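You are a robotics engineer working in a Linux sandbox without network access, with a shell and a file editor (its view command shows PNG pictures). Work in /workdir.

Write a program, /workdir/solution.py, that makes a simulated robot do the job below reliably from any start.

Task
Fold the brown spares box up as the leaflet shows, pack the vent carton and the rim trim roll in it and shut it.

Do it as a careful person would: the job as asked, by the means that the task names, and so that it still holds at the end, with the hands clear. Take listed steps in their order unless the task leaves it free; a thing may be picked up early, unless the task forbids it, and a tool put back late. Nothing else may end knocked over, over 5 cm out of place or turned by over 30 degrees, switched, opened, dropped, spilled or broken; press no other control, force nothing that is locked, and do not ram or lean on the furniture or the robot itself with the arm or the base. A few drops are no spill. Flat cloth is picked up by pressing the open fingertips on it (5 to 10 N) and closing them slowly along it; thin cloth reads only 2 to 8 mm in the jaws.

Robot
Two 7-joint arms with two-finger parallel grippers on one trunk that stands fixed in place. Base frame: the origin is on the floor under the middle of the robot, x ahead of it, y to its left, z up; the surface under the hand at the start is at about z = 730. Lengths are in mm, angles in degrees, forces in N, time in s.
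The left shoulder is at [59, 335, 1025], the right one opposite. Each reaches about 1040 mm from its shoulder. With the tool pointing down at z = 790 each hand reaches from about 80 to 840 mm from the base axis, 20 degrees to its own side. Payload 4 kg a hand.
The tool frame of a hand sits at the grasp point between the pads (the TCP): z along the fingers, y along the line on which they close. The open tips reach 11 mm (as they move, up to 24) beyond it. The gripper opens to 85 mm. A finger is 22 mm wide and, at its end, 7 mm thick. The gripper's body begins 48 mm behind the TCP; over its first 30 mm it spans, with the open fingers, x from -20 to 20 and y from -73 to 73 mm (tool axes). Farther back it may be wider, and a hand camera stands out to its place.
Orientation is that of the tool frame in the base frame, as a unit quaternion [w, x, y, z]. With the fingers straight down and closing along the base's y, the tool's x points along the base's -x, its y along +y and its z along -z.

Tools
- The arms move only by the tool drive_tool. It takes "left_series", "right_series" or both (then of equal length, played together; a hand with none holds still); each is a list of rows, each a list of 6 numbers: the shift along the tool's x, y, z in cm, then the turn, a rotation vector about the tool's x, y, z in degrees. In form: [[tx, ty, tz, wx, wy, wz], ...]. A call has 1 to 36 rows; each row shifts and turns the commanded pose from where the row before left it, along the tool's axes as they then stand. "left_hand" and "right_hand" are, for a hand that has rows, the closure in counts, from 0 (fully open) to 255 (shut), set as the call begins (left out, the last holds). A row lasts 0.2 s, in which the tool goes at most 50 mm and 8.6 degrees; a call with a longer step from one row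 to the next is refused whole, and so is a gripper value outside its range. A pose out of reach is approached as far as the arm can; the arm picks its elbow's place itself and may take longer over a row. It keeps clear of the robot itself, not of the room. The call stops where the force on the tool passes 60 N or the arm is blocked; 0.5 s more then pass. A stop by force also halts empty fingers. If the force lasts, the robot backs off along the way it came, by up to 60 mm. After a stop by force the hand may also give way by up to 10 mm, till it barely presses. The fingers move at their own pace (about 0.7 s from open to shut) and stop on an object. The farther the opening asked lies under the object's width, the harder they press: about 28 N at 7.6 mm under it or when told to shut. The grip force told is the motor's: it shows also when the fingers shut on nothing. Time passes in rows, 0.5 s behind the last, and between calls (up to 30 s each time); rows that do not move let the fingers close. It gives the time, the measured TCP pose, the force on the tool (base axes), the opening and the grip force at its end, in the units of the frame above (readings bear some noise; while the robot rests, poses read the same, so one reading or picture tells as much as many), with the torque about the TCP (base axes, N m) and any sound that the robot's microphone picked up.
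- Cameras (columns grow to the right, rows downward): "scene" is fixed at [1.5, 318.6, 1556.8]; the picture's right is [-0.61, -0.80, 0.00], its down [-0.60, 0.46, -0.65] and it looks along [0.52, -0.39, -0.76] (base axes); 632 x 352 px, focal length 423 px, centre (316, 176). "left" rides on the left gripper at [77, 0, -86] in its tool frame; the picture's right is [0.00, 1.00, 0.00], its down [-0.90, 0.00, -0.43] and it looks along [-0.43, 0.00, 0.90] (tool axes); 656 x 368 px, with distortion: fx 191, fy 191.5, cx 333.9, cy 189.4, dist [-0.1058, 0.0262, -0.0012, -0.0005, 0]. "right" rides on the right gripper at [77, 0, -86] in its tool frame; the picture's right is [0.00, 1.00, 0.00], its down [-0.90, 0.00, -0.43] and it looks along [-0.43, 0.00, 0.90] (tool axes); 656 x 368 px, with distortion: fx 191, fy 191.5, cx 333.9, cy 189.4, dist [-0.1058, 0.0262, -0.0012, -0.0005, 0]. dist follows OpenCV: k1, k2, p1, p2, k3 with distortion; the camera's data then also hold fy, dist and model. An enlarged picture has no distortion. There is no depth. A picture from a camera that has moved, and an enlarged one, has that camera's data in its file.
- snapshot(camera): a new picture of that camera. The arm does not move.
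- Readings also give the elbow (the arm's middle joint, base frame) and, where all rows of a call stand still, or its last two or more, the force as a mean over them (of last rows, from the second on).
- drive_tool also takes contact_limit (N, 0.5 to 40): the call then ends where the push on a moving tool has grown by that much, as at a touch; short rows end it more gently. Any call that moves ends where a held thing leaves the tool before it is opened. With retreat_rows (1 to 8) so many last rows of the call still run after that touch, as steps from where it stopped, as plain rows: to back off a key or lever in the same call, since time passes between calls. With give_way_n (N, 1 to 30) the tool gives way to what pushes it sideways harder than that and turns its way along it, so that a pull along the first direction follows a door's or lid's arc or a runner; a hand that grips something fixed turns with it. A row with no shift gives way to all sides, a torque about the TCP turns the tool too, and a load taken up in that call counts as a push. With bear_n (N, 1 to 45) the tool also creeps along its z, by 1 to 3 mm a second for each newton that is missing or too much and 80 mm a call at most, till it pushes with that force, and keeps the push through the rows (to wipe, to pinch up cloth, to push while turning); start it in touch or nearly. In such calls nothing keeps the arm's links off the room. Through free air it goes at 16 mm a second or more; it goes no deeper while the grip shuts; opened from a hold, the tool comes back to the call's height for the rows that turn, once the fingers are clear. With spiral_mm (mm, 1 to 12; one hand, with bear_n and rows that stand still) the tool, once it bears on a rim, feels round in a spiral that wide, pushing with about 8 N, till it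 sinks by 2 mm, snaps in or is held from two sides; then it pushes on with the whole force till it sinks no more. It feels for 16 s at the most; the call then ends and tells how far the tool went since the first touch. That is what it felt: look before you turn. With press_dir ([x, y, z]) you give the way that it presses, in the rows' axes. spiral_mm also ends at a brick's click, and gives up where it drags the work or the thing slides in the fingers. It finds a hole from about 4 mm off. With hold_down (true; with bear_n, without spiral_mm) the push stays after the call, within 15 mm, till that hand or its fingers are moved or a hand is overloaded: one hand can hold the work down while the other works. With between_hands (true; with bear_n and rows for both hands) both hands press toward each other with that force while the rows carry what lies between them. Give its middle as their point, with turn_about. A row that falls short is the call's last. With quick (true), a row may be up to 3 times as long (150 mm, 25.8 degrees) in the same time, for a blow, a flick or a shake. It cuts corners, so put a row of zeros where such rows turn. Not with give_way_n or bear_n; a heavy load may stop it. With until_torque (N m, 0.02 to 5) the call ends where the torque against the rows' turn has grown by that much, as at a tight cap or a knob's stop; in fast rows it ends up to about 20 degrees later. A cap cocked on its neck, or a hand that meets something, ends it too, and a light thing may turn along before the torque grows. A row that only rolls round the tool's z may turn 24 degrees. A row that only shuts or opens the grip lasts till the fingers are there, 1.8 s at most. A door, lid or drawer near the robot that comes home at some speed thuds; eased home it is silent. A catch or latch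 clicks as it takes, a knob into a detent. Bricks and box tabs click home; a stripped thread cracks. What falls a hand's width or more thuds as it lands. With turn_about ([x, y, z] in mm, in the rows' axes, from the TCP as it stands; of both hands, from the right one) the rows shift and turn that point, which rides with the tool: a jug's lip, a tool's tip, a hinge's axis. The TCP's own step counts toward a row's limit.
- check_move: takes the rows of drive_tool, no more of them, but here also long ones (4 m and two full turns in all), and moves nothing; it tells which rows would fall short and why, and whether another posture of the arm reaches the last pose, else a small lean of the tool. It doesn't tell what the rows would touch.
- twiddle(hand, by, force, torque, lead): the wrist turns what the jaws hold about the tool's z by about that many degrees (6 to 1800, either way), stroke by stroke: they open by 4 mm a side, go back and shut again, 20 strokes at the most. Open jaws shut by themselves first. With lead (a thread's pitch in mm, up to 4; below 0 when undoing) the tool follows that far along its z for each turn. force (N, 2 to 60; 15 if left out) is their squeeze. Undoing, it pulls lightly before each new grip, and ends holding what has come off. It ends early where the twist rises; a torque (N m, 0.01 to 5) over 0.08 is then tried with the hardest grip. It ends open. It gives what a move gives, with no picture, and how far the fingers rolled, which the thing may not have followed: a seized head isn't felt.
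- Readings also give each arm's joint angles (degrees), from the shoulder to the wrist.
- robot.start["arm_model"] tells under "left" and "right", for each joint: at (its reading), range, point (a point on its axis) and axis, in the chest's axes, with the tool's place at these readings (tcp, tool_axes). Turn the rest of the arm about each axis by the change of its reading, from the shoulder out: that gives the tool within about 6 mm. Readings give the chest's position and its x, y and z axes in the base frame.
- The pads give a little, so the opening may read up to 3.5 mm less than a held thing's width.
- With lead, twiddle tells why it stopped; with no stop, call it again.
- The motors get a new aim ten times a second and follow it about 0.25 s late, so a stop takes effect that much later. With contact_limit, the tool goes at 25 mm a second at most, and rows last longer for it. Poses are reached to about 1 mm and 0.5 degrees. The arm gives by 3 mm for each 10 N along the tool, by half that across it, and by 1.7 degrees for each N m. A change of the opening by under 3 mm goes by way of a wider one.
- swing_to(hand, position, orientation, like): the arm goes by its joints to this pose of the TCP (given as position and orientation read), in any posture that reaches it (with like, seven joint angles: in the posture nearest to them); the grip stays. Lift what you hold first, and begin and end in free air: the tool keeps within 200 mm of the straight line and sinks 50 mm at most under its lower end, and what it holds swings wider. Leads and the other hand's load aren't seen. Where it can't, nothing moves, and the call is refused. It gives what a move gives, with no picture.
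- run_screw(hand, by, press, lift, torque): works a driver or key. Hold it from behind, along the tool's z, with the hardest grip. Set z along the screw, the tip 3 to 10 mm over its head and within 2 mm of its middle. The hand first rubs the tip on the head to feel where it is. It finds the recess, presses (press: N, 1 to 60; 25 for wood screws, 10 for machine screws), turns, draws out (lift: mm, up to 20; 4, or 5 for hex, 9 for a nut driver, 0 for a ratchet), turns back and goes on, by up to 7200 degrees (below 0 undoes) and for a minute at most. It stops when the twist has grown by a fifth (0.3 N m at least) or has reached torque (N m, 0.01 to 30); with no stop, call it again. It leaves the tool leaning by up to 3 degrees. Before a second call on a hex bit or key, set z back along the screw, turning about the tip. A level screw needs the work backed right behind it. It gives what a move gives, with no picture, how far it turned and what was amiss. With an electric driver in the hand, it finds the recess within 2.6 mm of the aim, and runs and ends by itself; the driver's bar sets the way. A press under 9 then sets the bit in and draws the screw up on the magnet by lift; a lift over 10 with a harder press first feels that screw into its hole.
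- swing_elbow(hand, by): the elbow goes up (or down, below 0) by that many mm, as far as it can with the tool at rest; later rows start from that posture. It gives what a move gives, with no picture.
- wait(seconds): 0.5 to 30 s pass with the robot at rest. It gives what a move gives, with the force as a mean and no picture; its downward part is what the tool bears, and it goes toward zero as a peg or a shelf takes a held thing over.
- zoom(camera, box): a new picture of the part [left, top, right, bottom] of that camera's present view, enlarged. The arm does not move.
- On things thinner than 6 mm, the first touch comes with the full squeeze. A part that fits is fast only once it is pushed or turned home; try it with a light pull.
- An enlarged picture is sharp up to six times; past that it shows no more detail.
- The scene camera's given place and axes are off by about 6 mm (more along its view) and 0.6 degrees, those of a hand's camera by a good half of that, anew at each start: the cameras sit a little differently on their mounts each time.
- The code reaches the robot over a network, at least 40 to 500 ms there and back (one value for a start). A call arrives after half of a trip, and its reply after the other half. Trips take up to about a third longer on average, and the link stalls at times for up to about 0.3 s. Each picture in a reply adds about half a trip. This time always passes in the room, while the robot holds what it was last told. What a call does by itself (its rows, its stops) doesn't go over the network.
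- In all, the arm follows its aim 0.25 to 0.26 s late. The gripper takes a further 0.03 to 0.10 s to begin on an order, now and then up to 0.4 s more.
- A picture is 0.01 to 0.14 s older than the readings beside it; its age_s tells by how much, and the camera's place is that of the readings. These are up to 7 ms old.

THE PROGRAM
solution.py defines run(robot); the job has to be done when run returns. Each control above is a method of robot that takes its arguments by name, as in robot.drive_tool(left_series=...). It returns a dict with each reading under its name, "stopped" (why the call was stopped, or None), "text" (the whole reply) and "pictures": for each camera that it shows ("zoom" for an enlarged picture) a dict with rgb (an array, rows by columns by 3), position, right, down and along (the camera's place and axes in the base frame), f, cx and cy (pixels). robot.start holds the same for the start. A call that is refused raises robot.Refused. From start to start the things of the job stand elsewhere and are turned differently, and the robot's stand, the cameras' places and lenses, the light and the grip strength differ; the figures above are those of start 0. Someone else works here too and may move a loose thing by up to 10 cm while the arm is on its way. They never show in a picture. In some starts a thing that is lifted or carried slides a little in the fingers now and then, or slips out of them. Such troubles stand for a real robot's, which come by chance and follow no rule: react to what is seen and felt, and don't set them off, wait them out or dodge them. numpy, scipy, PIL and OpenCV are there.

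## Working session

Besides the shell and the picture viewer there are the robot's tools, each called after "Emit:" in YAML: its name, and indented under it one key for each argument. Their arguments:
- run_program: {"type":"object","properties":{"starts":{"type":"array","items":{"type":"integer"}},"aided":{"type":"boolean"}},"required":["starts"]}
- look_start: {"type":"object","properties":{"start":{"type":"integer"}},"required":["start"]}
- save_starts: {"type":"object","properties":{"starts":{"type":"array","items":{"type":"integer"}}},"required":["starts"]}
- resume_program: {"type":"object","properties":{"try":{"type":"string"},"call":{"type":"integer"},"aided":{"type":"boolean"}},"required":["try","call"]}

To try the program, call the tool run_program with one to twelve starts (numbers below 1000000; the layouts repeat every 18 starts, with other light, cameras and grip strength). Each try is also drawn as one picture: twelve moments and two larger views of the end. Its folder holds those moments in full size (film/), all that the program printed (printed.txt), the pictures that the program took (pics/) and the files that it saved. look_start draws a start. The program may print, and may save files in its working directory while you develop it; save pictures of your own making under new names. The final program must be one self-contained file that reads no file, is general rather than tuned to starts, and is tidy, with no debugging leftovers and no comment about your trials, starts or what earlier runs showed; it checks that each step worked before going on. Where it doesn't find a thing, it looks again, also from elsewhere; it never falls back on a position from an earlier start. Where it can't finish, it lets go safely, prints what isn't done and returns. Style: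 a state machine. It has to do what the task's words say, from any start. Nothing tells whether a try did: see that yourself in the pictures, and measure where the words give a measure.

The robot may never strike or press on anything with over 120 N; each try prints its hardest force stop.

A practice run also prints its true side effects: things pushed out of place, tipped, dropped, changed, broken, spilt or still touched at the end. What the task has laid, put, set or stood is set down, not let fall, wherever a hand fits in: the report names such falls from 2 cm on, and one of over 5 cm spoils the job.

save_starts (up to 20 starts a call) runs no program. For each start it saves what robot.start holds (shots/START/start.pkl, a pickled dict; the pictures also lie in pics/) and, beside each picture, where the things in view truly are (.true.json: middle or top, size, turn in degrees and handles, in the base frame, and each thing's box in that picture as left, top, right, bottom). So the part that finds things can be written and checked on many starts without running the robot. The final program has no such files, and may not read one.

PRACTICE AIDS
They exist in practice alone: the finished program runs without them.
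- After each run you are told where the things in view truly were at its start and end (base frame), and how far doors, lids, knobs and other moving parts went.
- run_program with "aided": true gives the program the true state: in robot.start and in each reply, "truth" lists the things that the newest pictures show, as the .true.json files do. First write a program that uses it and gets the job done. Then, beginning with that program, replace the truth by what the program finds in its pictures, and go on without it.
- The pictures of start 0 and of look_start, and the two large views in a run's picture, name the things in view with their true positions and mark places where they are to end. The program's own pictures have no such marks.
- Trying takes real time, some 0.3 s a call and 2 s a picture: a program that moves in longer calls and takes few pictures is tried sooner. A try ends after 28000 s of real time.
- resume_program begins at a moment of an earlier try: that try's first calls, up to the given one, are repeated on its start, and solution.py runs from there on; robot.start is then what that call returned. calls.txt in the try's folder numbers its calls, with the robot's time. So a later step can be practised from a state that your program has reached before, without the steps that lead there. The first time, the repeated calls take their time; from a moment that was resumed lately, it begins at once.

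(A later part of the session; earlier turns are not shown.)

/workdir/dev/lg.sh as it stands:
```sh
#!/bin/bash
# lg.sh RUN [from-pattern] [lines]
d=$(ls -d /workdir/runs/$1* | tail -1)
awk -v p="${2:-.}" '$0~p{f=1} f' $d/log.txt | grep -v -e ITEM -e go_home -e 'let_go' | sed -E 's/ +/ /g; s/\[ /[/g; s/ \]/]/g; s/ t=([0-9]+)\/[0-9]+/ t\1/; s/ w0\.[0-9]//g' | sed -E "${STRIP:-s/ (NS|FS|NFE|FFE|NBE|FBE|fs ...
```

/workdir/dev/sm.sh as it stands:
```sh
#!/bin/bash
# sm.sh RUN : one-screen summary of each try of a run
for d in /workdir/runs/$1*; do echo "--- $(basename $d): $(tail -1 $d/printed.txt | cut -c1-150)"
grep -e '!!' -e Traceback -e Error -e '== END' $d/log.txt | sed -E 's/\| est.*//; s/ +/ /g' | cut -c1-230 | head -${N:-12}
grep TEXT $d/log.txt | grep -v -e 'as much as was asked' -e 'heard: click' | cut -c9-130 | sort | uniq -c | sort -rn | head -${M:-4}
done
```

Emit:
run_program:
  starts: [24,23,35,21,18,20]
  aided: true

```text
start 24: the program ran to its end; ended at 778 s after 433 calls; force stops 1, the hardest at 60 N; side effects: none; picture: runs/052_start24/film.png
truly, at the start (base frame, mm): brown spares box middle [477.0, -307.0, 731.0], turned 35.0 degrees; vent carton middle [401.0, 122.0, 744.0], turned 129.0 degrees; brown spares box inside top [476.0, -306.0, 733.0], turned 35.0 degrees; rim trim roll middle [531.0, 2.0, 740.0], turned 153.0 degrees; brown spares box inner wall middle [565.0, -435.0, 731.0], turned to 0.0 degrees (shut 90.0, open 0.0); brown spares box wall top middle [551.0, -414.0, 731.0], turned to -0.0 degrees (shut 90.0, open 0.0); brown spares box left front ear middle [440.0, -463.0, 731.0], turned to -0.0 degrees (shut 90.0, open 0.0); brown spares box front wall middle [536.0, -393.0, 731.0],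 turned to -0.0 degrees (shut 90.0, open 0.0); brown spares box left side middle [379.0, -375.0, 731.0], turned to 0.0 degrees (shut 90.0, open 0.0); brown spares box right front ear middle [635.0, -327.0, 731.0], turned to -0.0 degrees (shut 90.0, open 0.0); brown spares box right side middle [575.0, -239.0, 731.0], turned to 0.0 degrees (shut 90.0, open 0.0); brown spares box left back ear middle [320.0, -290.0, 731.0], turned to 0.0 degrees (shut 90.0, open 0.0); brown spares box back wall middle [417.0, -222.0, 731.0], turned to -0.0 degrees (shut 90.0, open 0.0); brown spares box right back ear middle [515.0, -154.0, 731.0], turned to 0.0 degrees (shut 90.0, open 0.0); spares box leaflet middle [771.0, -170.0, 863.0], turned -82.0 degrees
truly, at the end (base frame, mm): brown spares box inside top [431.0, -108.0, 733.0], turned 0.0 degrees; brown spares box wall top middle [431.0, -188.0, 777.0], turned to 89.4 degrees (shut 90.0, open 0.0); brown spares box front wall middle [431.0, -191.0, 754.0], turned to 89.3 degrees (shut 90.0, open 0.0); brown spares box inner wall middle [431.0, -184.0, 754.0], turned to 89.7 degrees (shut 90.0, open 0.0); brown spares box lid flap middle [431.0, -179.0, 755.0], turned to 85.6 degrees (shut 90.0, open 0.0); brown spares box back wall middle [430.0, -27.0, 754.0], turned to 87.3 degrees (shut 90.0, open 0.0); brown spares box lid middle [431.0, -102.0, 775.0], turned to 94.0 degrees (shut 90.0, open 0.0); brown spares box right side middle [528.0, -109.0, 754.0], turned to 89.4 degrees (shut 90.0, open 0.0); brown spares box left lid wing middle [340.0, -105.0, 757.0], turned to 95.4 degrees (shut 90.0, open 0.0); brown spares box left side middle [334.0, -110.0, 754.0], turned to 89.4 degrees (shut 90.0, open 0.0); spares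 box leaflet middle [771.0, -170.0, 863.0], turned -82.0 degrees
truly, parts that move: brown spares box inner wall turns from 90 (shut) to 0 (open) degrees: 0 at the start, 0 to 127 on the way, 89.7 at the end; brown spares box wall top turns from 90 (shut) to 0 (open) degrees: -0 at the start, -0 to 91.2 on the way, 89.4 at the end; brown spares box left front ear turns from 90 (shut) to 0 (open) degrees: -0 at the start, -27.9 to 166.3 on the way, 89.6 at the end; brown spares box front wall turns from 90 (shut) to 0 (open) degrees: -0 at the start, -0.1 to 92.3 on the way, 89.3 at the end; brown spares box left side turns from 90 (shut) to 0 (open) degrees: 0 at the start, 0 to 146.4 on the way, 89.4 at the end; brown spares box right front ear turns from 90 (shut) to 0 (open) degrees: -0 at the start, -27.9 to 168.5 on the way, 89.6 at the end; brown spares box right side turns from 90 (shut) to 0 (open) degrees: 0 at the start, 0 to 146.4 on the way, 89.4 at the end; brown spares box left back ear turns from 90 (shut) to 0 (open) degrees: 0 at the start, -27.9 to 168.1 on the way, 89.4 at the end
fold the far side: the things are not where the work needs them
roll the front wall: stopped in row 2 (right hand): the force on the tool passed its limit at 60 N (the readings are from after the stop); the commanded pose is now the measured one
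shut the lid: the box is hard to reach
The box is packed and shut.

start 23: the program ran to its end; ended at 692 s after 414 calls; force stops 1, the hardest at 60 N; side effects: none; picture: runs/052_start23/film.png
truly, at the start (base frame, mm): brown spares box middle [422.0, -215.0, 731.0], turned -165.0 degrees; vent carton middle [407.0, 72.0, 744.0], turned 81.0 degrees; brown spares box inside top [422.0, -216.0, 733.0], turned -165.0 degrees; rim trim roll middle [270.0, 51.0, 740.0], turned 158.0 degrees; brown spares box back wall middle [448.0, -316.0, 731.0], turned to -0.0 degrees (shut 90.0, open 0.0); brown spares box lid middle [473.0, -412.0, 731.0], turned to 0.0 degrees (shut 90.0, open 0.0); brown spares box left lid wing middle [579.0, -387.0, 731.0], turned to 0.0 degrees (shut 90.0, open 0.0); brown spares box left back ear middle [563.0, -285.0, 731.0], turned to 0.0 degrees (shut 90.0, open 0.0); brown spares box inner wall middle [383.0, -64.0, 731.0], turned to 0.0 degrees (shut 90.0, open 0.0); brown spares box wall top middle [389.0, -89.0, 731.0], turned to -0.0 degrees (shut 90.0, open 0.0); brown spares box front wall middle [396.0, -114.0, 731.0], turned to -0.0 degrees (shut 90.0, open 0.0); brown spares box lid flap middle [496.0, -503.0, 731.0], turned to 0.0 degrees (shut 90.0, open 0.0); brown spares box left side middle [537.0, -185.0, 731.0], turned to 0.0 degrees (shut 90.0, open 0.0); brown spares box right lid wing middle [368.0, -442.0, 731.0], turned to 0.0 degrees (shut 90.0, open 0.0); brown spares box left front ear middle [510.0, -82.0, 731.0], turned to -0.0 degrees (shut 90.0, open 0.0); brown spares box right back ear middle [333.0, -345.0, 731.0], turned to 0.0 degrees (shut 90.0, open 0.0)
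truly, at the end (base frame, mm): brown spares box middle [367.0, 63.0, 731.0], turned -178.0 degrees; vent carton middle [600.0, 160.0, 744.0], turned 0.0 degrees; brown spares box inside top [367.0, 61.0, 733.0], turned -178.0 degrees; rim trim roll middle [671.0, 221.0, 740.0], turned 158.0 degrees; brown spares box lid flap middle [374.0, -207.0, 824.0], turned to 51.1 degrees (shut 90.0, open 0.0); brown spares box wall top middle [365.0, 141.0, 776.0], turned to 94.1 degrees (shut 90.0, open 0.0); brown spares box lid middle [372.0, -131.0, 778.0], turned to -1.2 degrees (shut 90.0, open 0.0); brown spares box left lid wing middle [461.0, -125.0, 795.0], turned to 98.4 degrees (shut 90.0, open 0.0); brown spares box right lid wing middle [283.0, -130.0, 795.0], turned to 98.6 degrees (shut 90.0, open 0.0); brown spares box front wall middle [365.0, 145.0, 754.0], turned to 89.4 degrees (shut 90.0, open 0.0); brown spares box inner wall middle [365.0, 138.0, 754.0], turned to 85.0 degrees (shut 90.0, open 0.0); brown spares box right front ear middle [297.0, 140.0, 754.0], turned to 89.6 degrees (shut 90.0, open 0.0); brown spares box left side middle [463.0, 66.0, 754.0], turned to 89.7 degrees (shut 90.0, open 0.0); brown spares box right side middle [270.0, 60.0, 754.0], turned to 89.7 degrees (shut 90.0, open 0.0); brown spares box back wall middle [370.0, -39.0, 740.0], turned to 23.3 degrees (shut 90.0, open 0.0); brown spares box right back ear middle [298.0, -19.0, 754.0], turned to 85.4 degrees (shut 90.0, open 0.0)
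truly, parts that move: brown spares box back wall turns from 90 (shut) to 0 (open) degrees: -0 at the start, -2.3 to 84.7 on the way, 23.3 at the end; brown spares box lid turns from 90 (shut) to 0 (open) degrees: 0 at the start, -3.6 to 8.9 on the way, -1.2 at the end; brown spares box left lid wing turns from 90 (shut) to 0 (open) degrees: 0 at the start, 0 to 172 on the way, 98.4 at the end; brown spares box left back ear turns from 90 (shut) to 0 (open) degrees: 0 at the start, -27.9 to 167.3 on the way, 86.4 at the end; brown spares box inner wall turns from 90 (shut) to 0 (open) degrees: 0 at the start, 0 to 109 on the way, 85 at the end; brown spares box wall top turns from 90 (shut) to 0 (open) degrees: -0 at the start, -0 to 98.3 on the way, 94.1 at the end; brown spares box front wall turns from 90 (shut) to 0 (open) degrees: -0 at the start, -0.1 to 91.1 on the way, 89.4 at the end; brown spares box lid flap turns from 90 (shut) to 0 (open) degrees: 0 at the start, 0 to 102.3 on the way, 51.1 at the end
fold the far side: the things are not where the work needs them
arrange: stopped in row 26 (right hand): the force on the tool passed its limit at 60 N (the readings are from after the stop); the commanded pose is now the measured one
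fold the far side: the things are not where the work needs them
arrange: a finger is not on the box
raise the back wall: the right hand fell short of its aim
raise the back wall: the right hand fell short of its aim
raise the back wall: the right hand fell short of its aim
raise the back wall: the right hand fell short of its aim
raise the back wall: the right hand fell short of its aim
Not done: raise the back wall, pack the vent carton, pack the rim trim roll, shut the lid

start 35: the program ran to its end; ended at 278 s after 200 calls; force stops 0; side effects: none; picture: runs/052_start35/film.png
truly, at the start (base frame, mm): brown spares box middle [553.0, -139.0, 731.0], turned -32.0 degrees; vent carton middle [411.0, 188.0, 744.0], turned 5.0 degrees; brown spares box inside top [554.0, -138.0, 733.0], turned -32.0 degrees; rim trim roll middle [419.0, 35.0, 740.0], turned -87.0 degrees; brown spares box left lid wing middle [568.0, 93.0, 731.0], turned to 0.0 degrees (shut 90.0, open 0.0); brown spares box left back ear middle [506.0, 11.0, 731.0], turned to 0.0 degrees (shut 90.0, open 0.0); brown spares box lid middle [660.0, 34.0, 731.0], turned to 0.0 degrees (shut 90.0, open 0.0); brown spares box lid flap middle [709.0, 114.0, 731.0], turned to 0.0 degrees (shut 90.0, open 0.0); brown spares box back wall middle [608.0, -51.0, 731.0], turned to -0.0 degrees (shut 90.0, open 0.0); brown spares box left side middle [452.0, -77.0, 731.0], turned to 0.0 degrees (shut 90.0, open 0.0); brown spares box left front ear middle [396.0, -168.0, 731.0], turned to -0.0 degrees (shut 90.0, open 0.0); brown spares box front wall middle [499.0, -228.0, 731.0], turned to -0.0 degrees (shut 90.0, open 0.0); brown spares box wall top middle [485.0, -250.0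, 731.0], turned to -0.0 degrees (shut 90.0, open 0.0); brown spares box inner wall middle [472.0, -272.0, 731.0], turned to 0.0 degrees (shut 90.0, open 0.0); brown spares box right lid wing middle [754.0, -21.0, 731.0], turned to 0.0 degrees (shut 90.0, open 0.0); brown spares box right back ear middle [709.0, -113.0, 731.0], turned to 0.0 degrees (shut 90.0, open 0.0)
truly, at the end (base frame, mm): brown spares box middle [554.0, -139.0, 731.0], turned -32.0 degrees; vent carton middle [751.0, 219.0, 744.0], turned 1.0 degrees; brown spares box inside top [554.0, -138.0, 733.0], turned -32.0 degrees; rim trim roll middle [384.0, -34.0, 740.0], turned -90.0 degrees; brown spares box left side middle [452.0, -77.0, 732.0], turned to 0.0 degrees (shut 90.0, open 0.0); brown spares box left back ear middle [506.0, 11.0, 732.0], turned to 0.0 degrees (shut 90.0, open 0.0); brown spares box left front ear middle [396.0, -168.0, 732.0], turned to 0.0 degrees (shut 90.0, open 0.0); brown spares box right front ear middle [599.0, -293.0, 732.0], turned to 0.0 degrees (shut 90.0, open 0.0); brown spares box left lid wing middle [568.0, 94.0, 732.0], turned to 0.0 degrees (shut 90.0, open 0.0); brown spares box back wall middle [608.0, -50.0, 732.0], turned to 0.0 degrees (shut 90.0, open 0.0); brown spares box front wall middle [499.0, -228.0, 732.0], turned to 0.0 degrees (shut 90.0, open 0.0); brown spares box inner wall middle [472.0, -272.0, 732.0], turned to -0.0 degrees (shut 90.0, open 0.0); brown spares box wall top middle [485.0, -250.0, 732.0], turned to -0.0 degrees (shut 90.0, open 0.0); brown spares box lid middle [660.0, 34.0, 732.0], turned to -0.0 degrees (shut 90.0, open 0.0); brown spares box right side middle [655.0, -202.0, 732.0], turned to 0.0 degrees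 (shut 90.0, open 0.0); brown spares box right back ear middle [709.0, -113.0, 732.0], turned to 0.0 degrees (shut 90.0, open 0.0)
truly, parts that move: brown spares box left lid wing turns from 90 (shut) to 0 (open) degrees: 0 at the start, 0 to 0 on the way, 0 at the end; brown spares box left back ear turns from 90 (shut) to 0 (open) degrees: 0 at the start, 0 to 0 on the way, 0 at the end; brown spares box lid turns from 90 (shut) to 0 (open) degrees: 0 at the start, 0 to 0 on the way, -0 at the end; brown spares box lid flap turns from 90 (shut) to 0 (open) degrees: 0 at the start, 0 to 0 on the way, -0 at the end; brown spares box back wall turns from 90 (shut) to 0 (open) degrees: -0 at the start, -0 to -0 on the way, 0 at the end; brown spares box left side turns from 90 (shut) to 0 (open) degrees: 0 at the start, 0 to 0 on the way, 0 at the end; brown spares box left front ear turns from 90 (shut) to 0 (open) degrees: -0 at the start, -0 to -0 on the way, 0 at the end; brown spares box front wall turns from 90 (shut) to 0 (open) degrees: -0 at the start, -0 to -0 on the way, 0 at the end
fold the far side: the things are not where the work needs them
arrange: there is no room to put the rim trim roll aside
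fold the far side: the things are not where the work needs them
arrange: there is no room to put the rim trim roll aside
fold the far side: the things are not where the work needs them
arrange: there is no room to put the rim trim roll aside
fold the far side: the things are not where the work needs them
arrange: there is no room to put the rim trim roll aside
fold the far side: the things are not where the work needs them
arrange: there is no room to put the rim trim roll aside
Not done: fold the far side, fold the near side, fold the back ears, fold the front ears, roll the front wall, fold the far wing, fold the near wing, fold the flap, raise the back wall, pack the vent carton, pack the rim trim roll, shut the lid

start 21: the program ran to its end; ended at 649 s after 372 calls; force stops 0; side effects: none; picture: runs/052_start21/film.png
truly, at the start (base frame, mm): brown spares box middle [407.0, -40.0, 731.0], turned 164.0 degrees; vent carton middle [268.0, 222.0, 744.0], turned -85.0 degrees; brown spares box inside top [406.0, -41.0, 733.0], turned 164.0 degrees; rim trim roll middle [453.0, 286.0, 740.0], turned -134.0 degrees; brown spares box left side middle [521.0, -73.0, 731.0], turned to 0.0 degrees (shut 90.0, open 0.0); brown spares box back wall middle [378.0, -140.0, 731.0], turned to -0.0 degrees (shut 90.0, open 0.0); brown spares box left back ear middle [492.0, -172.0, 731.0], turned to 0.0 degrees (shut 90.0, open 0.0); brown spares box inner wall middle [450.0, 110.0, 731.0], turned to 0.0 degrees (shut 90.0, open 0.0); spares box leaflet middle [709.0, -102.0, 863.0], turned -99.0 degrees; brown spares box wall top middle [443.0, 85.0, 731.0], turned to -0.0 degrees (shut 90.0, open 0.0); brown spares box front wall middle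 [436.0, 60.0, 731.0], turned to -0.0 degrees (shut 90.0, open 0.0); brown spares box lid middle [351.0, -235.0, 731.0], turned to 0.0 degrees (shut 90.0, open 0.0); brown spares box left lid wing middle [455.0, -268.0, 731.0], turned to 0.0 degrees (shut 90.0, open 0.0); brown spares box left front ear middle [551.0, 30.0, 731.0], turned to -0.0 degrees (shut 90.0, open 0.0); brown spares box right side middle [292.0, -7.0, 731.0], turned to 0.0 degrees (shut 90.0, open 0.0); brown spares box right back ear middle [264.0, -106.0, 731.0], turned to 0.0 degrees (shut 90.0, open 0.0)
truly, at the end (base frame, mm): brown spares box middle [385.0, 64.0, 731.0], turned -179.0 degrees; vent carton middle [331.0, 301.0, 744.0], turned -178.0 degrees; brown spares box inside top [386.0, 63.0, 733.0], turned -179.0 degrees; rim trim roll middle [551.0, 271.0, 740.0], turned -134.0 degrees; brown spares box lid flap middle [391.0, -169.0, 876.0], turned to 51.4 degrees (shut 90.0, open 0.0); brown spares box left lid wing middle [479.0, -100.0, 824.0], turned to 98.8 degrees (shut 90.0, open 0.0); brown spares box lid middle [389.0, -111.0, 809.0], turned to -0.1 degrees (shut 90.0, open 0.0); brown spares box right lid wing middle [300.0, -104.0, 824.0], turned to 98.3 degrees (shut 90.0, open 0.0); brown spares box wall top middle [384.0, 143.0, 776.0], turned to 92.7 degrees (shut 90.0, open 0.0); brown spares box front wall middle [384.0, 146.0, 754.0], turned to 89.4 degrees (shut 90.0, open 0.0); brown spares box inner wall middle [384.0, 139.0, 754.0], turned to 86.4 degrees (shut 90.0, open 0.0); brown spares box back wall middle [388.0, -35.0, 746.0], turned to 39.8 degrees (shut 90.0, open 0.0); brown spares box left back ear middle [459.0, -14.0, 754.0], turned to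 85.2 degrees (shut 90.0, open 0.0); brown spares box right back ear middle [316.0, -17.0, 754.0], turned to 86.0 degrees (shut 90.0, open 0.0); brown spares box left side middle [482.0, 66.0, 754.0], turned to 89.5 degrees (shut 90.0, open 0.0); brown spares box right side middle [289.0, 62.0, 754.0], turned to 89.5 degrees (shut 90.0, open 0.0)
truly, parts that move: brown spares box left side turns from 90 (shut) to 0 (open) degrees: 0 at the start, 0 to 145.9 on the way, 89.5 at the end; brown spares box back wall turns from 90 (shut) to 0 (open) degrees: -0 at the start, -2.2 to 87.2 on the way, 39.8 at the end; brown spares box left back ear turns from 90 (shut) to 0 (open) degrees: 0 at the start, -27.6 to 165.3 on the way, 85.2 at the end; brown spares box inner wall turns from 90 (shut) to 0 (open) degrees: 0 at the start, 0 to 109.8 on the way, 86.4 at the end; brown spares box wall top turns from 90 (shut) to 0 (open) degrees: -0 at the start, -0 to 97.7 on the way, 92.7 at the end; brown spares box front wall turns from 90 (shut) to 0 (open) degrees: -0 at the start, -0.1 to 91.4 on the way, 89.4 at the end; brown spares box lid turns from 90 (shut) to 0 (open) degrees: 0 at the start, -3.6 to 8.7 on the way, -0.1 at the end; brown spares box left lid wing turns from 90 (shut) to 0 (open) degrees: 0 at the start, 0 to 172 on the way, 98.8 at the end
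fold the far side: the things are not where the work needs them
raise the back wall: the right hand fell short of its aim
raise the back wall: the right hand fell short of its aim
raise the back wall: the right hand fell short of its aim
raise the back wall: the right hand fell short of its aim
raise the back wall: the box is not to be seen
Not done: raise the back wall, pack the vent carton, pack the rim trim roll, shut the lid

start 18: the program ran to its end; ended at 692 s after 347 calls; force stops 0; side effects: none; picture: runs/052_start18/film.png
truly, at the start (base frame, mm): brown spares box middle [526.0, -147.0, 731.0], turned -162.0 degrees; vent carton middle [483.0, 134.0, 744.0], turned -38.0 degrees; brown spares box inside top [527.0, -148.0, 733.0], turned -162.0 degrees; rim trim roll middle [363.0, 76.0, 740.0], turned 39.0 degrees; brown spares box lid middle [589.0, -340.0, 731.0], turned to 0.0 degrees (shut 90.0, open 0.0); brown spares box right lid wing middle [486.0, -376.0, 731.0], turned to 0.0 degrees (shut 90.0, open 0.0); brown spares box back wall middle [558.0, -246.0, 731.0], turned to -0.0 degrees (shut 90.0, open 0.0); brown spares box right back ear middle [445.0, -282.0, 731.0], turned to 0.0 degrees (shut 90.0, open 0.0); brown spares box lid flap middle [618.0, -430.0, 731.0], turned to 0.0 degrees (shut 90.0, open 0.0); brown spares box left lid wing middle [694.0, -309.0, 731.0], turned to 0.0 degrees (shut 90.0, open 0.0); brown spares box left back ear middle [671.0, -209.0, 731.0], turned to 0.0 degrees (shut 90.0, open 0.0); brown spares box right side middle [413.0, -183.0, 731.0], turned to 0.0 degrees (shut 90.0, open 0.0); brown spares box left side middle [640.0, -110.0, 731.0], turned to 0.0 degrees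 (shut 90.0, open 0.0); spares box leaflet middle [836.0, -244.0, 863.0], turned -93.0 degrees; brown spares box inner wall middle [479.0, 1.0, 731.0], turned to 0.0 degrees (shut 90.0, open 0.0); brown spares box front wall middle [494.0, -47.0, 731.0], turned to -0.0 degrees (shut 90.0, open 0.0)
truly, at the end (base frame, mm): brown spares box inside top [469.0, -160.0, 733.0], turned -179.0 degrees; brown spares box wall top middle [467.0, -80.0, 776.0], turned to 94.0 degrees (shut 90.0, open 0.0); brown spares box front wall middle [467.0, -77.0, 754.0], turned to 89.4 degrees (shut 90.0, open 0.0); brown spares box inner wall middle [467.0, -84.0, 754.0], turned to 85.1 degrees (shut 90.0, open 0.0); brown spares box lid flap middle [467.0, -88.0, 754.0], turned to 85.5 degrees (shut 90.0, open 0.0); brown spares box back wall middle [471.0, -241.0, 754.0], turned to 87.3 degrees (shut 90.0, open 0.0); brown spares box lid middle [469.0, -166.0, 774.0], turned to 94.1 degrees (shut 90.0, open 0.0); brown spares box left side middle [566.0, -156.0, 754.0], turned to 90.1 degrees (shut 90.0, open 0.0); brown spares box right lid wing middle [380.0, -165.0, 757.0], turned to 98.2 degrees (shut 90.0, open 0.0); brown spares box right side middle [373.0, -161.0, 754.0], turned to 89.7 degrees (shut 90.0, open 0.0); spares box leaflet middle [836.0, -244.0, 863.0], turned -93.0 degrees
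truly, parts that move: brown spares box lid turns from 90 (shut) to 0 (open) degrees: 0 at the start, -1.4 to 94.1 on the way, 94.1 at the end; brown spares box right lid wing turns from 90 (shut) to 0 (open) degrees: 0 at the start, 0 to 172 on the way, 98.2 at the end; brown spares box back wall turns from 90 (shut) to 0 (open) degrees: -0 at the start, -2.3 to 90.6 on the way, 87.3 at the end; brown spares box right back ear turns from 90 (shut) to 0 (open) degrees: 0 at the start, -24.1 to 167.5 on the way, 89.4 at the end; brown spares box lid flap turns from 90 (shut) to 0 (open) degrees: 0 at the start, 0 to 110.1 on the way, 85.5 at the end; brown spares box left lid wing turns from 90 (shut) to 0 (open) degrees: 0 at the start, 0 to 172 on the way, 97.4 at the end; brown spares box left back ear turns from 90 (shut) to 0 (open) degrees: 0 at the start, -35.8 to 168.7 on the way, 89.4 at the end; brown spares box right side turns from 90 (shut) to 0 (open) degrees: 0 at the start, 0 to 144.6 on the way, 89.7 at the end
fold the far side: the things are not where the work needs them
The box is packed and shut.

start 20: the program ran to its end; ended at 941 s after 475 calls; force stops 0; side effects: none; picture: runs/052_start20/film.png
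truly, at the start (base frame, mm): brown spares box middle [332.0, -251.0, 731.0], turned -172.0 degrees; vent carton middle [423.0, 69.0, 744.0], turned -100.0 degrees; brown spares box inside top [332.0, -253.0, 733.0], turned -172.0 degrees; rim trim roll middle [508.0, -41.0, 740.0], turned 122.0 degrees; brown spares box left front ear middle [435.0, -128.0, 731.0], turned to -0.0 degrees (shut 90.0, open 0.0); brown spares box left lid wing middle [470.0, -439.0, 731.0], turned to 0.0 degrees (shut 90.0, open 0.0); brown spares box lid middle [361.0, -452.0, 731.0], turned to 0.0 degrees (shut 90.0, open 0.0); brown spares box inner wall middle [310.0, -97.0, 731.0], turned to 0.0 degrees (shut 90.0, open 0.0); brown spares box left back ear middle [465.0, -337.0, 731.0], turned to 0.0 degrees (shut 90.0, open 0.0); brown spares box wall top middle [314.0, -122.0, 731.0], turned to -0.0 degrees (shut 90.0, open 0.0); brown spares box lid flap middle [375.0, -546.0, 731.0], turned to 0.0 degrees (shut 90.0, open 0.0); brown spares box back wall middle [347.0, -354.0, 731.0], turned to -0.0 degrees (shut 90.0, open 0.0); brown spares box front wall middle [317.0, -148.0, 731.0], turned to -0.0 degrees (shut 90.0, open 0.0); brown spares box right lid wing middle [254.0, -471.0, 731.0], turned to 0.0 degrees (shut 90.0, open 0.0); brown spares box left side middle [450.0, -234.0, 731.0], turned to 0.0 degrees (shut 90.0, open 0.0); brown spares box right back ear middle [229.0, -371.0, 731.0], turned to 0.0 degrees (shut 90.0, open 0.0)
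truly, at the end (base frame, mm): brown spares box middle [428.0, -190.0, 731.0], turned -178.0 degrees; vent carton middle [392.0, -190.0, 747.0], turned -178.0 degrees; brown spares box inside top [428.0, -191.0, 733.0], turned -178.0 degrees; rim trim roll middle [474.0, -187.0, 743.0], turned 125.0 degrees; brown spares box right lid wing middle [344.0, -350.0, 831.0], turned to 99.4 degrees (shut 90.0, open 0.0); brown spares box lid flap middle [435.0, -406.0, 891.0], turned to 51.2 degrees (shut 90.0, open 0.0); brown spares box lid middle [433.0, -358.0, 817.0], turned to 7.6 degrees (shut 90.0, open 0.0); brown spares box left lid wing middle [522.0, -344.0, 831.0], turned to 99.3 degrees (shut 90.0, open 0.0); brown spares box right back ear middle [359.0, -272.0, 754.0], turned to 86.7 degrees (shut 90.0, open 0.0); brown spares box wall top middle [425.0, -111.0, 776.0], turned to 93.8 degrees (shut 90.0, open 0.0); brown spares box back wall middle [431.0, -289.0, 746.0], turned to 39.9 degrees (shut 90.0, open 0.0); brown spares box front wall middle [425.0, -108.0, 754.0], turned to 89.4 degrees (shut 90.0, open 0.0); brown spares box inner wall middle [425.0, -115.0, 754.0], turned to 85.3 degrees (shut 90.0, open 0.0); brown spares box right side middle [331.0, -193.0, 754.0], turned to 89.8 degrees (shut 90.0, open 0.0); brown spares box left back ear middle [501.0, -267.0, 754.0], turned to 86.9 degrees (shut 90.0, open 0.0); brown spares box left side middle [524.0, -187.0, 754.0], turned to 89.9 degrees (shut 90.0, open 0.0)
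truly, parts that move: brown spares box left front ear turns from 90 (shut) to 0 (open) degrees: -0 at the start, -27.9 to 165.9 on the way, 89.6 at the end; brown spares box left lid wing turns from 90 (shut) to 0 (open) degrees: 0 at the start, 0 to 172 on the way, 99.3 at the end; brown spares box lid turns from 90 (shut) to 0 (open) degrees: 0 at the start, -0.6 to 17.4 on the way, 7.6 at the end; brown spares box inner wall turns from 90 (shut) to 0 (open) degrees: 0 at the start, 0 to 108.7 on the way, 85.3 at the end; brown spares box left back ear turns from 90 (shut) to 0 (open) degrees: 0 at the start, -27.9 to 166.7 on the way, 86.9 at the end; brown spares box wall top turns from 90 (shut) to 0 (open) degrees: -0 at the start, -0 to 97.9 on the way, 93.8 at the end; brown spares box lid flap turns from 90 (shut) to 0 (open) degrees: 0 at the start, 0 to 101.1 on the way, 51.2 at the end; brown spares box back wall turns from 90 (shut) to 0 (open) degrees: -0 at the start, -1.7 to 85.2 on the way, 39.9 at the end
fold the far side: the things are not where the work needs them
roll the front wall: the front wall slipped from under the finger
roll the front wall: the inner wall did not come down
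shut the lid: the lid does not stay shut
shut the lid: the lid does not stay shut
shut the lid: the lid does not stay shut
shut the lid: the lid does not stay shut
shut the lid: the lid does not stay shut
Not done: shut the lid
```

```bash
cd /workdir; dev/sm.sh 052 | cut -c1-200; echo; W=200 dev/lg.sh 052_start23 'raise the back wall' 14
```

```text
--- 052_start18: The box is packed and shut.
!! SETBACK [31] t=46/76 Misplaced the things are not where the work needs them
== END [347] t=692/1134 [] NS=90? FS=90 NFE=90 FFE=90 NBE=89 FBE=89 FW=89 WT=94 IW=85 BW=87 LID=94 NW=98? FWg=97 FL=86 box [469.0, -159.0, 731.0] -179.0 0 
      1 stopped in row 4 (left hand): the held thing left the tool; the commanded pose is now the measured one
--- 052_start20: Not done: shut the lid
!! SETBACK [31] t=62/88 Misplaced the things are not where the work needs them
!! SETBACK [182] t=374/565 Setback the front wall slipped from under the finger
!! SETBACK [233] t=470/702 Setback the inner wall did not come down
!! SETBACK [411] t=819/1189 Setback the lid does not stay shut
!! SETBACK [426] t=846/1224 Setback the lid does not stay shut
!! SETBACK [441] t=875/1258 Setback the lid does not stay shut
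!! SETBACK [456] t=902/1293 Setback the lid does not stay shut
!! SETBACK [471] t=932/1328 Setback the lid does not stay shut
== END [475] t=941/1335 ['shut the lid'] NS=90 FS=90? NFE=90 FFE=90? NBE=87 FBE=87 FW=89 WT=94 IW=85 BW=40 LID=8 NW=99 FWg=99 FL=51 box [428.0, -190.0, 731.0] -178.0 0 
      2 stopped in row 4 (left hand): the held thing left the tool; the commanded pose is now the measured one
      1 stopped in row 3 (left hand): the held thing left the tool; the commanded pose is now the measured one
--- 052_start21: Not done: raise the back wall, pack the vent carton, pack the rim trim roll, shut the lid
!! SETBACK [31] t=43/69 Misplaced the things are not where the work needs them
!! SETBACK [301] t=531/870 Setback the right hand fell short of its aim
!! SETBACK [319] t=562/922 Setback the right hand fell short of its aim
!! SETBACK [337] t=593/974 Setback the right hand fell short of its aim
!! SETBACK [358] t=634/1042 Setback the right hand fell short of its aim
!! SETBACK [368] t=644/1060 Setback the box is not to be seen
== END [372] t=649/1064 ['raise the back wall', 'pack the vent carton', 'pack the rim trim roll', 'shut the lid'] NS=90? FS=90? NFE=90 FFE=90 NBE=86 FBE=85 FW=89 WT=93 IW=86 BW=40 NW=98 FWg=99 FL=51 b
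      2 right hand out of reach, approached as far as the arm can: row 19 (row 19: the arm would meet the other arm; short by 10.0
      1 right hand out of reach, approached as far as the arm can: row 19 (row 19: the arm would meet the other arm; short by 7.0 
      1 right hand out of reach, approached as far as the arm can: row 19 (row 19: the arm would meet the other arm; short by 5.0 
--- 052_start23: Not done: raise the back wall, pack the vent carton, pack the rim trim roll, shut the lid
!! SETBACK [31] t=52/79 Misplaced the things are not where the work needs them
!! SETBACK [90] t=137/210 Setback stopped in row 26 (right hand): the force on the tool passed its limit at 60 N (the readings are from after the stop); the commanded pose is now the measured one
!! SETBACK [99] t=147/226 Misplaced the things are not where the work needs them
!! SETBACK [122] t=171/280 Misplaced a finger is not on the box
!! SETBACK [337] t=566/917 Setback the right hand fell short of its aim
!! SETBACK [355] t=595/965 Setback the right hand fell short of its aim
!! SETBACK [373] t=625/1016 Setback the right hand fell short of its aim
!! SETBACK [391] t=656/1070 Setback the right hand fell short of its aim
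!! SETBACK [409] t=684/1117 Setback the right hand fell short of its aim
== END [414] t=692/1129 ['raise the back wall', 'pack the vent carton', 'pack the rim trim roll', 'shut the lid'] NS=90 FS=90 NFE=90 FFE=90 NBE=85? FBE=86? FW=89 WT=94 IW=85 BW=23 LID=-1 NW=99 FWg=98 
      1 stopped in row 5 (left hand): the held thing left the tool; the commanded pose is now the measured one
      1 stopped in row 26 (right hand): the force on the tool passed its limit at 60 N (the readings are from after the stop); the
      1 right hand out of reach, approached as far as the arm can: row 19 (row 19: the arm would meet the other arm; short by 18.0
      1 right hand out of reach, approached as far as the arm can: row 19 (row 19: the arm would meet the other arm; short by 14.0
--- 052_start24: The box is packed and shut.
!! SETBACK [31] t=69/91 Misplaced the things are not where the work needs them
!! SETBACK [196] t=368/550 Setback stopped in row 2 (right hand): the force on the tool passed its limit at 60 N (the readings are from after the stop); the commanded pose is now the measured one
!! SETBACK [376] t=681/1017 Misplaced the box is hard to reach
== END [433] t=778/1168 [] NS=89 FS=89? NFE=90 FFE=90 NBE=89 FBE=89 FW=89 WT=89 IW=90 BW=87 LID=94 NW=96 FWg=95? FL=86 box [431.0, -109.0, 731.0] 0.0 0 
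      1 stopped in row 2 (right hand): the force on the tool passed its limit at 60 N (the readings are from after the stop); the 
--- 052_start35: Not done: fold the far side, fold the near side, fold the back ears, fold the front ears, roll the front wall, fold the far wing, fold the near wing, 
!! SETBACK [31] t=44/66 Misplaced the things are not where the work needs them
!! SETBACK [77] t=108/148 Setback there is no room to put the rim trim roll aside
!! SETBACK [89] t=125/171 Misplaced the things are not where the work needs them
!! SETBACK [106] t=146/197 Setback there is no room to put the rim trim roll aside
!! SETBACK [118] t=164/221 Misplaced the things are not where the work needs them
!! SETBACK [135] t=185/246 Setback there is no room to put the rim trim roll aside
!! SETBACK [147] t=202/270 Misplaced the things are not where the work needs them
!! SETBACK [164] t=224/295 Setback there is no room to put the rim trim roll aside
!! SETBACK [176] t=242/318 Misplaced the things are not where the work needs them
!! SETBACK [193] t=264/342 Setback there is no room to put the rim trim roll aside
== END [200] t=278/359 ['fold the far side', 'fold the near side', 'fold the back ears', 'fold the front ears', 'roll the front wall', 'fold the far wing', 'fold the near wing', 'fold the flap', 'rais

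== [323] t537 raise the back wall | FW=89 WT=94 IW=85 NW=99 FWg=98 FL=51 box [369.0, 64.0, 732.0] -178.0 0 | est (369.8,63.6,729.6) 1.3 fw=88 wt=86 iw=94 f=50 fw=98 nw=99
 [329] t549 LOOK q=0.95 est (369.0,64.8,729.6) 1.3 fw=88 wt=86 iw=94 f=50 fw=98 nw=99 | box [369.0, 64.0, 732.0] -178.0 0 
 [330] t551 pin l [-1.6 -18.7 72.2] e[-1.6 1.3 -0.8] F[-0.6 -0.1 -0.1] r [20.9 -250.1 209.4] e[0.9 -0.1 -0.6] F[0.3 -0.8 -0.3] FW=89 WT=94 IW=85 NW=99? FWg=98? FL=51
 [331] t554 hold_down l [0.2 -20.9 11.5] e[0.2 -0.9 -0.5] F[-0.1 -0.4 -0.9] FW=89 WT=94 IW=85 NW=99? FWg=98 FL=51?
 [332] t556 hold_down l [0.3 -20.5 3.7] e[3.5 -3.4 12.3] F[2. 0.3 29.9] FW=89 WT=94 IW=85 NW=99? FWg=98 FL=51?
 [333] t556 LOOK q=0.98 est (369.7,64.5,729.6) 1.3 fw=88 wt=86 iw=94 f=51 fw=98 nw=99 | box [369.0, 64.0, 731.0] -178.0 0 
 [334] t557 raise_back_wall r [0.8 -290. 78.5] e[0.8 -0. -1.5] F[0.2 -0.4 -0.1] w50.5 FW=89 WT=94 IW=85 NW=99? FWg=98? FL=51
 [335] t560 raise_back_wall r [-0. -289. 14.5] e[-0. -1. 0.5] F[0.7 0.6 0.] w50.5 FW=89 WT=94 IW=85 NW=99? FWg=98? FL=51
 [336] t562 raise_back_wall r [0.3 -279.8 17.4] e[0.3 -0.8 1.4] F[0.5 0.1 1.6] w2.9 FW=89 WT=94 IW=85 NW=99? FWg=98? FL=90
 TEXT right hand out of reach, approached as far as the arm can: row 19 (row 19: the arm would meet the other arm; short by 14.0 mm and 1.0 degrees)
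 [337] t566 raise_back_wall r [-1.3 -76.4 212.] e[0. 0. 0.] F[-0.1 -0.6 -0.1] w2.9 FW=89 WT=94 IW=85 BW=82 LID=9 NW=99? FWg=98? FL=36
!! SETBACK [337] t566 Setback the right hand fell short of its aim
== [337] t566 recover | FW=89 WT=94 IW=85 BW=82 LID=9 NW=99? FWg=98? FL=36 box [368.0, 64.0, 731.0] -179.0 0 | est (369.7,64.5,729.6) 1.3 fw=88 wt=86 iw=94 f=51 fw=98 nw=99
== [342] t573 raise the back wall | FW=89 WT=94 IW=85 BW=26 LID=-1 NW=99 FWg=98 FL=51 box [368.0, 64.0, 731.0] -179.0 0 | est (369.7,64.5,729.6) 1.3 fw=88 wt=86 iw=94 f=51 fw=98 nw=99
```

```bash
cd /workdir; W=150 dev/lg.sh 052_start24 '== .* roll the front' 17 | tail -12; echo; W=150 dev/lg.sh 052_start20 '== .* roll the front' 75 | grep -v -e 'pin ' -e hold_down
```

```text
 [191] t358 LOOK q=0.91 est (436.3,-129.6,729.7) 0.9 | box [436.0, -131.0, 731.0] 1.0 0 
 [192] t360 set_against_edge r [-22.2 188.6 71.] e[-2.2 -1.4 1.] F[0.4 0.8 -0.6] NW=1?
 [193] t363 set_against_edge r [-20.4 190.1 6.3] e[-0.4 0.1 0.3] F[-0.2 0.6 -0.3] NW=1?
 [194] t365 set_against_edge r [-20.1 182.5 0.2] e[-0.1 8.5 1.6] F[-0.3 13.4 6.2] NW=1?
 [195] t367 crease_wall_top r [-20.3 166.9 34.2] e[0.6 8.2 2.9] F[1.3 12.8 8.2] WT=22 IW=27 NW=1?
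 TEXT stopped in row 2 (right hand): the force on the tool passed its limit at 60 N (the readings are from after the stop); the commanded pose is now 
 [196] t368 crease_wall_top r [-21.4 196.9 0.1] e[0. 0. 0.] F[-0. 0.4 0.4] WT=5 IW=8 NW=1?
!! SETBACK [196] t368 Setback stopped in row 2 (right hand): the force on the tool passed its limit at 60 N (the readings are from after the stop); th
== [196] t368 recover | WT=5 IW=8 NW=1? box [436.0, -131.0, 731.0] 1.0 0 | est (436.3,-129.6,729.7) 0.9
== [200] t375 roll the front wall | WT=5 IW=8 NW=1? box [436.0, -131.0, 731.0] 1.0 0 | est (436.3,-129.6,729.7) 0.9
 [205] t383 LOOK q=0.87 est (435.8,-129.4,729.7) 0.5 | box [436.0, -131.0, 731.0] 1.0 0 
 [206] t389 pin l [-19.9 -44.5 73.8] e[0.1 0.5 0.8] F[0.8 -0.6 -0.1] r [21.1 183.7 211.1] e[1.1 -1.3 1.1] F[0.2 0.1 0.2] WT=5 IW=8? NW=1

== [165] t337 roll the front wall | box [424.0, -192.0, 731.0] -179.0 0 | est (423.3,-190.4,729.7) 0.9
 [170] t341 LOOK q=0.96 est (422.9,-190.9,729.7) 1.0 | box [424.0, -192.0, 731.0] -179.0 0 
 [174] t353 LOOK q=0.90 est (422.2,-190.8,729.7) 1.0 | box [424.0, -192.0, 731.0] -179.0 0 
 [175] t355 set_against_edge l [-22.4 191.6 69.] e[-2.4 1.6 -1.] F[-0.3 -0.1 -0.1]
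 [176] t358 set_against_edge l [-20.8 190.4 7.] e[-0.8 0.4 1.] F[-0. -0.6 0.3]
 [177] t361 set_against_edge l [-19.7 180.6 0.3] e[0.9 7.6 0.1] F[0.4 10.1 4.6]
 [178] t363 crease_wall_top l [-19.7 170.1 30.7] e[1.8 11.3 -1.] F[-0.1 13.2 4.8] FW=3 WT=20 IW=15
 [179] t364 crease_wall_top l [-19.5 198.9 1.4] e[0.5 1.4 0.4] F[-0.6 0.5 0.] WT=6 IW=1
 [180] t365 raise_front_wall l [-19.6 186.7 0.4] e[0.4 2.7 -0.6] F[-0.1 3.4 1.2] WT=5
 [181] t371 raise_front_wall l [-19.9 88.9 71.3] e[0.3 1.7 -0.2] F[-1.3 0.2 -0.2] WT=10 IW=1
 [182] t374 raise_front_wall l [-20.7 53.7 55.2] e[-0.7 0.2 -0.8] F[0.3 -0. -0.2] WT=10 IW=1
!! SETBACK [182] t374 Setback the front wall slipped from under the finger
== [182] t374 recover | WT=10 IW=1 box [424.0, -192.0, 731.0] -179.0 0 | est (422.3,-191.1,729.7) 1.0 fw=51 wt=55 iw=27
== [186] t382 roll the front wall | WT=10 IW=1 box [424.0, -192.0, 731.0] -179.0 0 | est (422.3,-191.1,729.7) 1.0 fw=51 wt=55 iw=27
 [191] t390 LOOK q=0.71 est (423.5,-191.5,729.7) 0.9 fw=51 wt=55 iw=27 | box [424.0, -192.0, 731.0] -179.0 0 
 [195] t404 LOOK q=0.62 est (423.3,-191.0,729.7) 0.9 fw=51 wt=55 iw=27 | box [424.0, -192.0, 731.0] -179.0 0 
 [196] t406 inspect l [20.5 184.8 210.3] e[0.2 0.2 0.3] F[-0.3 -0.5 0.5] WT=10 IW=1?
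 [197] t406 LOOK q=0.91 est (422.8,-190.7,729.7) 1.1 fw=5 wt=1 iw=1 | box [424.0, -192.0, 731.0] -179.0 0 WT=10 IW=1?
 [198] t408 set_against_edge l [-20.8 192.9 70.] e[-0.8 2.9 -0.] F[-0.5 -0.2 0.3] WT=10 IW=1
 [199] t412 set_against_edge l [-19.6 190.3 5.3] e[0.4 0.3 -0.7] F[-0.1 1. 0.3] WT=10 IW=1
 [200] t414 set_against_edge l [-19.4 186.9 0.] e[1.3 14. -0.2] F[0.4 18. 6.8] WT=10 IW=1
 [201] t416 crease_wall_top l [-19.2 163.9 34.] e[2.3 5.1 2.3] F[2.6 8.4 7.] WT=46 IW=15
 [202] t418 crease_wall_top l [-20.6 196.4 1.6] e[-0.6 -1.1 0.6] F[-0. -0.2 -0.7] WT=19 IW=2
 [203] t419 raise_front_wall l [-20.7 185.2 1.5] e[-0.7 1.2 0.5] F[-0.3 3.5 1.3] WT=19 IW=2
 [204] t425 raise_front_wall l [-20.6 85.2 72.6] e[-0.4 -2. 1.1] F[-0.2 1.5 3.2] FW=71 WT=43 IW=11
 [205] t428 raise_front_wall l [-20. 53.2 60.8] e[-0. -0.4 4.8] F[-1.8 3.3 7.4] FW=92 WT=51 IW=17
 [206] t429 raise_front_wall l [-19.5 54.5 60.2] e[0.5 -2.5 5.2] F[-0.7 -1. 6.8] FW=92 WT=52 IW=17
 [207] t431 raise_front_wall l [-19.3 66.6 55.7] e[0.7 0.1 1.7] F[-0.5 1.6 2.6] w47.6 FW=92 WT=51 IW=13
 [208] t434 pinch_front_wall l [-19.4 69.4 26.3] e[0.6 -2.1 2.3] F[0.7 -1.6 5.4] w49.5 FW=80 WT=89 IW=14
 [209] t435 pinch_front_wall l [-19.1 67.3 25.5] e[0.9 -0.7 6.5] F[-0.4 3.8 11.9] w40.9 FW=90 WT=87 IW=10
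 [210] t437 pinch_front_wall l [-19.3 67.1 8.6] e[0.7 -1.4 2.6] F[1.1 -0.3 4.5] w48.4 FW=88 WT=91 IW=10
 TEXT stopped in row 3 (left hand): the held thing left the tool; the commanded pose is now the measured one
 [211] t438 pinch_front_wall l [-19.1 65.6 8.] e[0. 0. 0.] F[-0.5 0.3 4.6] w49.7 FW=90 WT=89 IW=10
 [212] t440 pinch_front_wall l [-19.2 67. 0.] e[0.8 -0. 1.] F[-0.4 0.6 5.2] w54.7 FW=91 WT=92 IW=11
 [213] t442 pinch_front_wall l [-19.2 69.6 3.3] e[0.8 -0.4 1.3] F[0.4 0.9 4.4] w56.1 FW=88 WT=92 IW=11
 [214] t443 pinch_front_wall l [-19. 71.8 5.1] e[1. -1.7 1.6] F[0.1 -1.9 4.6] w56.1 FW=86 WT=93 IW=11
 [215] t444 pinch_front_wall l [-19.7 76.4 6.8] e[0.3 -1.1 2.3] F[1.2 -2. 4.3] w56.9 FW=82 WT=92 IW=11
 [216] t445 pinch_front_wall l [-19.8 76.8 6.4] e[0.2 -1.7 1.4] F[0.9 -1.2 5.4] w56.0 FW=80 WT=93 IW=11
 [217] t447 pinch_front_wall l [-19.9 77.4 9.2] e[0.1 -1.1 1.2] F[1. 0.3 4.7] w50.4 FW=77 WT=93 IW=11
 [218] t448 pinch_front_wall l [-19.9 77.2 11.3] e[0.1 -1.3 0.3] F[0.8 0.6 5.1] w48.6 FW=76 WT=93 IW=11
 [219] t451 pinch_front_wall l [-19.7 67.5 -1.2] e[0.3 0.5 -0.2] F[0.4 -0. 6.6] w57.7 FW=89 WT=93 IW=11
 [220] t452 pinch_front_wall l [-19.6 69.3 2.4] e[0.4 -0.7 0.4] F[-0.5 -0.3 4.1] w57.3 FW=87 WT=94 IW=11
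 [221] t454 pinch_front_wall l [-19.9 71.3 3.8] e[0.1 -2.2 0.3] F[-0.8 -2.3 3.9] w57.7 FW=84 WT=95 IW=11
 [222] t455 pinch_front_wall l [-19.4 74.4 5.] e[0.6 -3.1 0.5] F[-0.4 -3.2 4.8] w59.1 FW=83 WT=94 IW=11
 [223] t456 pinch_front_wall l [-19.5 75.4 5.3] e[0.5 -3.1 0.3] F[-0.2 -3.8 5.4] w59.5 FW=82 WT=94 IW=11
 [224] t457 pinch_front_wall l [-19.6 76. 8.3] e[0.4 -2.5 0.3] F[-0.6 -2. 4.8] w55.8 FW=79 WT=94 IW=11
 [225] t458 pinch_front_wall l [-19.5 76.2 11.1] e[0.5 -2.3 0.1] F[-0.2 -1.9 5.2] w50.7 FW=76 WT=95 IW=11
 TEXT stopped in row 4 (left hand): the held thing left the tool; the commanded pose is now the measured one
 [226] t460 pinch_front_wall l [-19.2 72.6 8.2] e[0. 0. 0.] F[-0.3 0.1 3.7] w52.0 FW=80 WT=94 IW=11
 [227] t462 pinch_front_wall l [-19.5 66.9 -0.2] e[0.5 -0.1 0.8] F[0.8 1.2 3.7] w55.0 FW=88 WT=95 IW=11
 [228] t463 pinch_front_wall l [-19.7 69. 2.9] e[0.3 -1. 0.9] F[-0.5 -2. 4.7] w56.4 FW=86 WT=95 IW=11
 [229] t464 pinch_front_wall l [-19.9 71.5 4.1] e[0.1 -2. 0.6] F[0.3 -3. 5.9] w58.2 FW=84 WT=95 IW=11
 [230] t466 pinch_front_wall l [-20. 74.6 4.] e[0. -2.9 -0.5] F[0.6 -1.8 4.1] w61.2 FW=83 WT=94 IW=11
 [231] t467 pinch_front_wall l [-20. 74.9 4.4] e[0. -3.6 -0.6] F[-0.3 -3.5 4.6] w61.7 FW=83 WT=94 IW=11
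 [232] t468 pinch_front_wall l [-20. 76.2 7.5] e[0. -2.3 -0.5] F[-0.3 -2.2 4.2] w57.9 FW=79 WT=94 IW=11
 [233] t470 pinch_front_wall l [-20.1 76.6 11.3] e[-0.1 -1.9 0.3] F[0.1 -1. 6.5] w51.7 FW=75 WT=95 IW=11
!! SETBACK [233] t470 Setback the inner wall did not come down
== [233] t470 recover | FW=75 WT=95 IW=11 box [424.0, -190.0, 731.0] -179.0 0 | est (423.4,-191.0,729.7) 1.1 fw=51 wt=55 iw=27
== [238] t484 roll the front wall | FW=52 WT=56 IW=5 box [424.0, -190.0, 731.0] -179.0 0 | est (423.4,-191.0,729.7) 1.1 fw=51 wt=55 iw=27
 [243] t492 LOOK q=0.83 est (422.5,-189.8,729.7) 1.3 fw=51 wt=55 iw=27 | box [424.0, -190.0, 731.0] -179.0 0 
 [247] t504 LOOK q=0.90 est (422.1,-189.5,729.7) 1.3 fw=51 wt=55 iw=27 | box [424.0, -190.0, 731.0] -179.0 0 
 [248] t506 inspect l [18.6 184.6 211.] e[-1.7 -0.2 1.] F[-0.1 0.6 0.3] FW=52 WT=56 IW=5
 [249] t506 LOOK q=0.95 est (422.2,-189.6,729.7) 1.3 fw=51 wt=45 iw=20 | box [424.0, -190.0, 731.0] -179.0 0 FW=52 WT=56 IW=5
 [250] t508 straddle_front_wall l [-21.9 119.7 90.5] e[-1.9 -1.4 1.9] F[-0.6 -1.5 0.8] w42.2 FW=52 WT=56 IW=5
 [251] t515 straddle_front_wall l [-19.8 63. 40.4] e[0.2 0.5 2.9] F[-0.3 0.3 2.8] w42.6 FW=88 WT=90 IW=11
 [252] t517 pinch_front_wall l [-19.7 67.6 28.2] e[0.3 -3.9 4.2] F[-0.1 -3.4 4.2] w43.4 FW=87 WT=97 IW=23
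```

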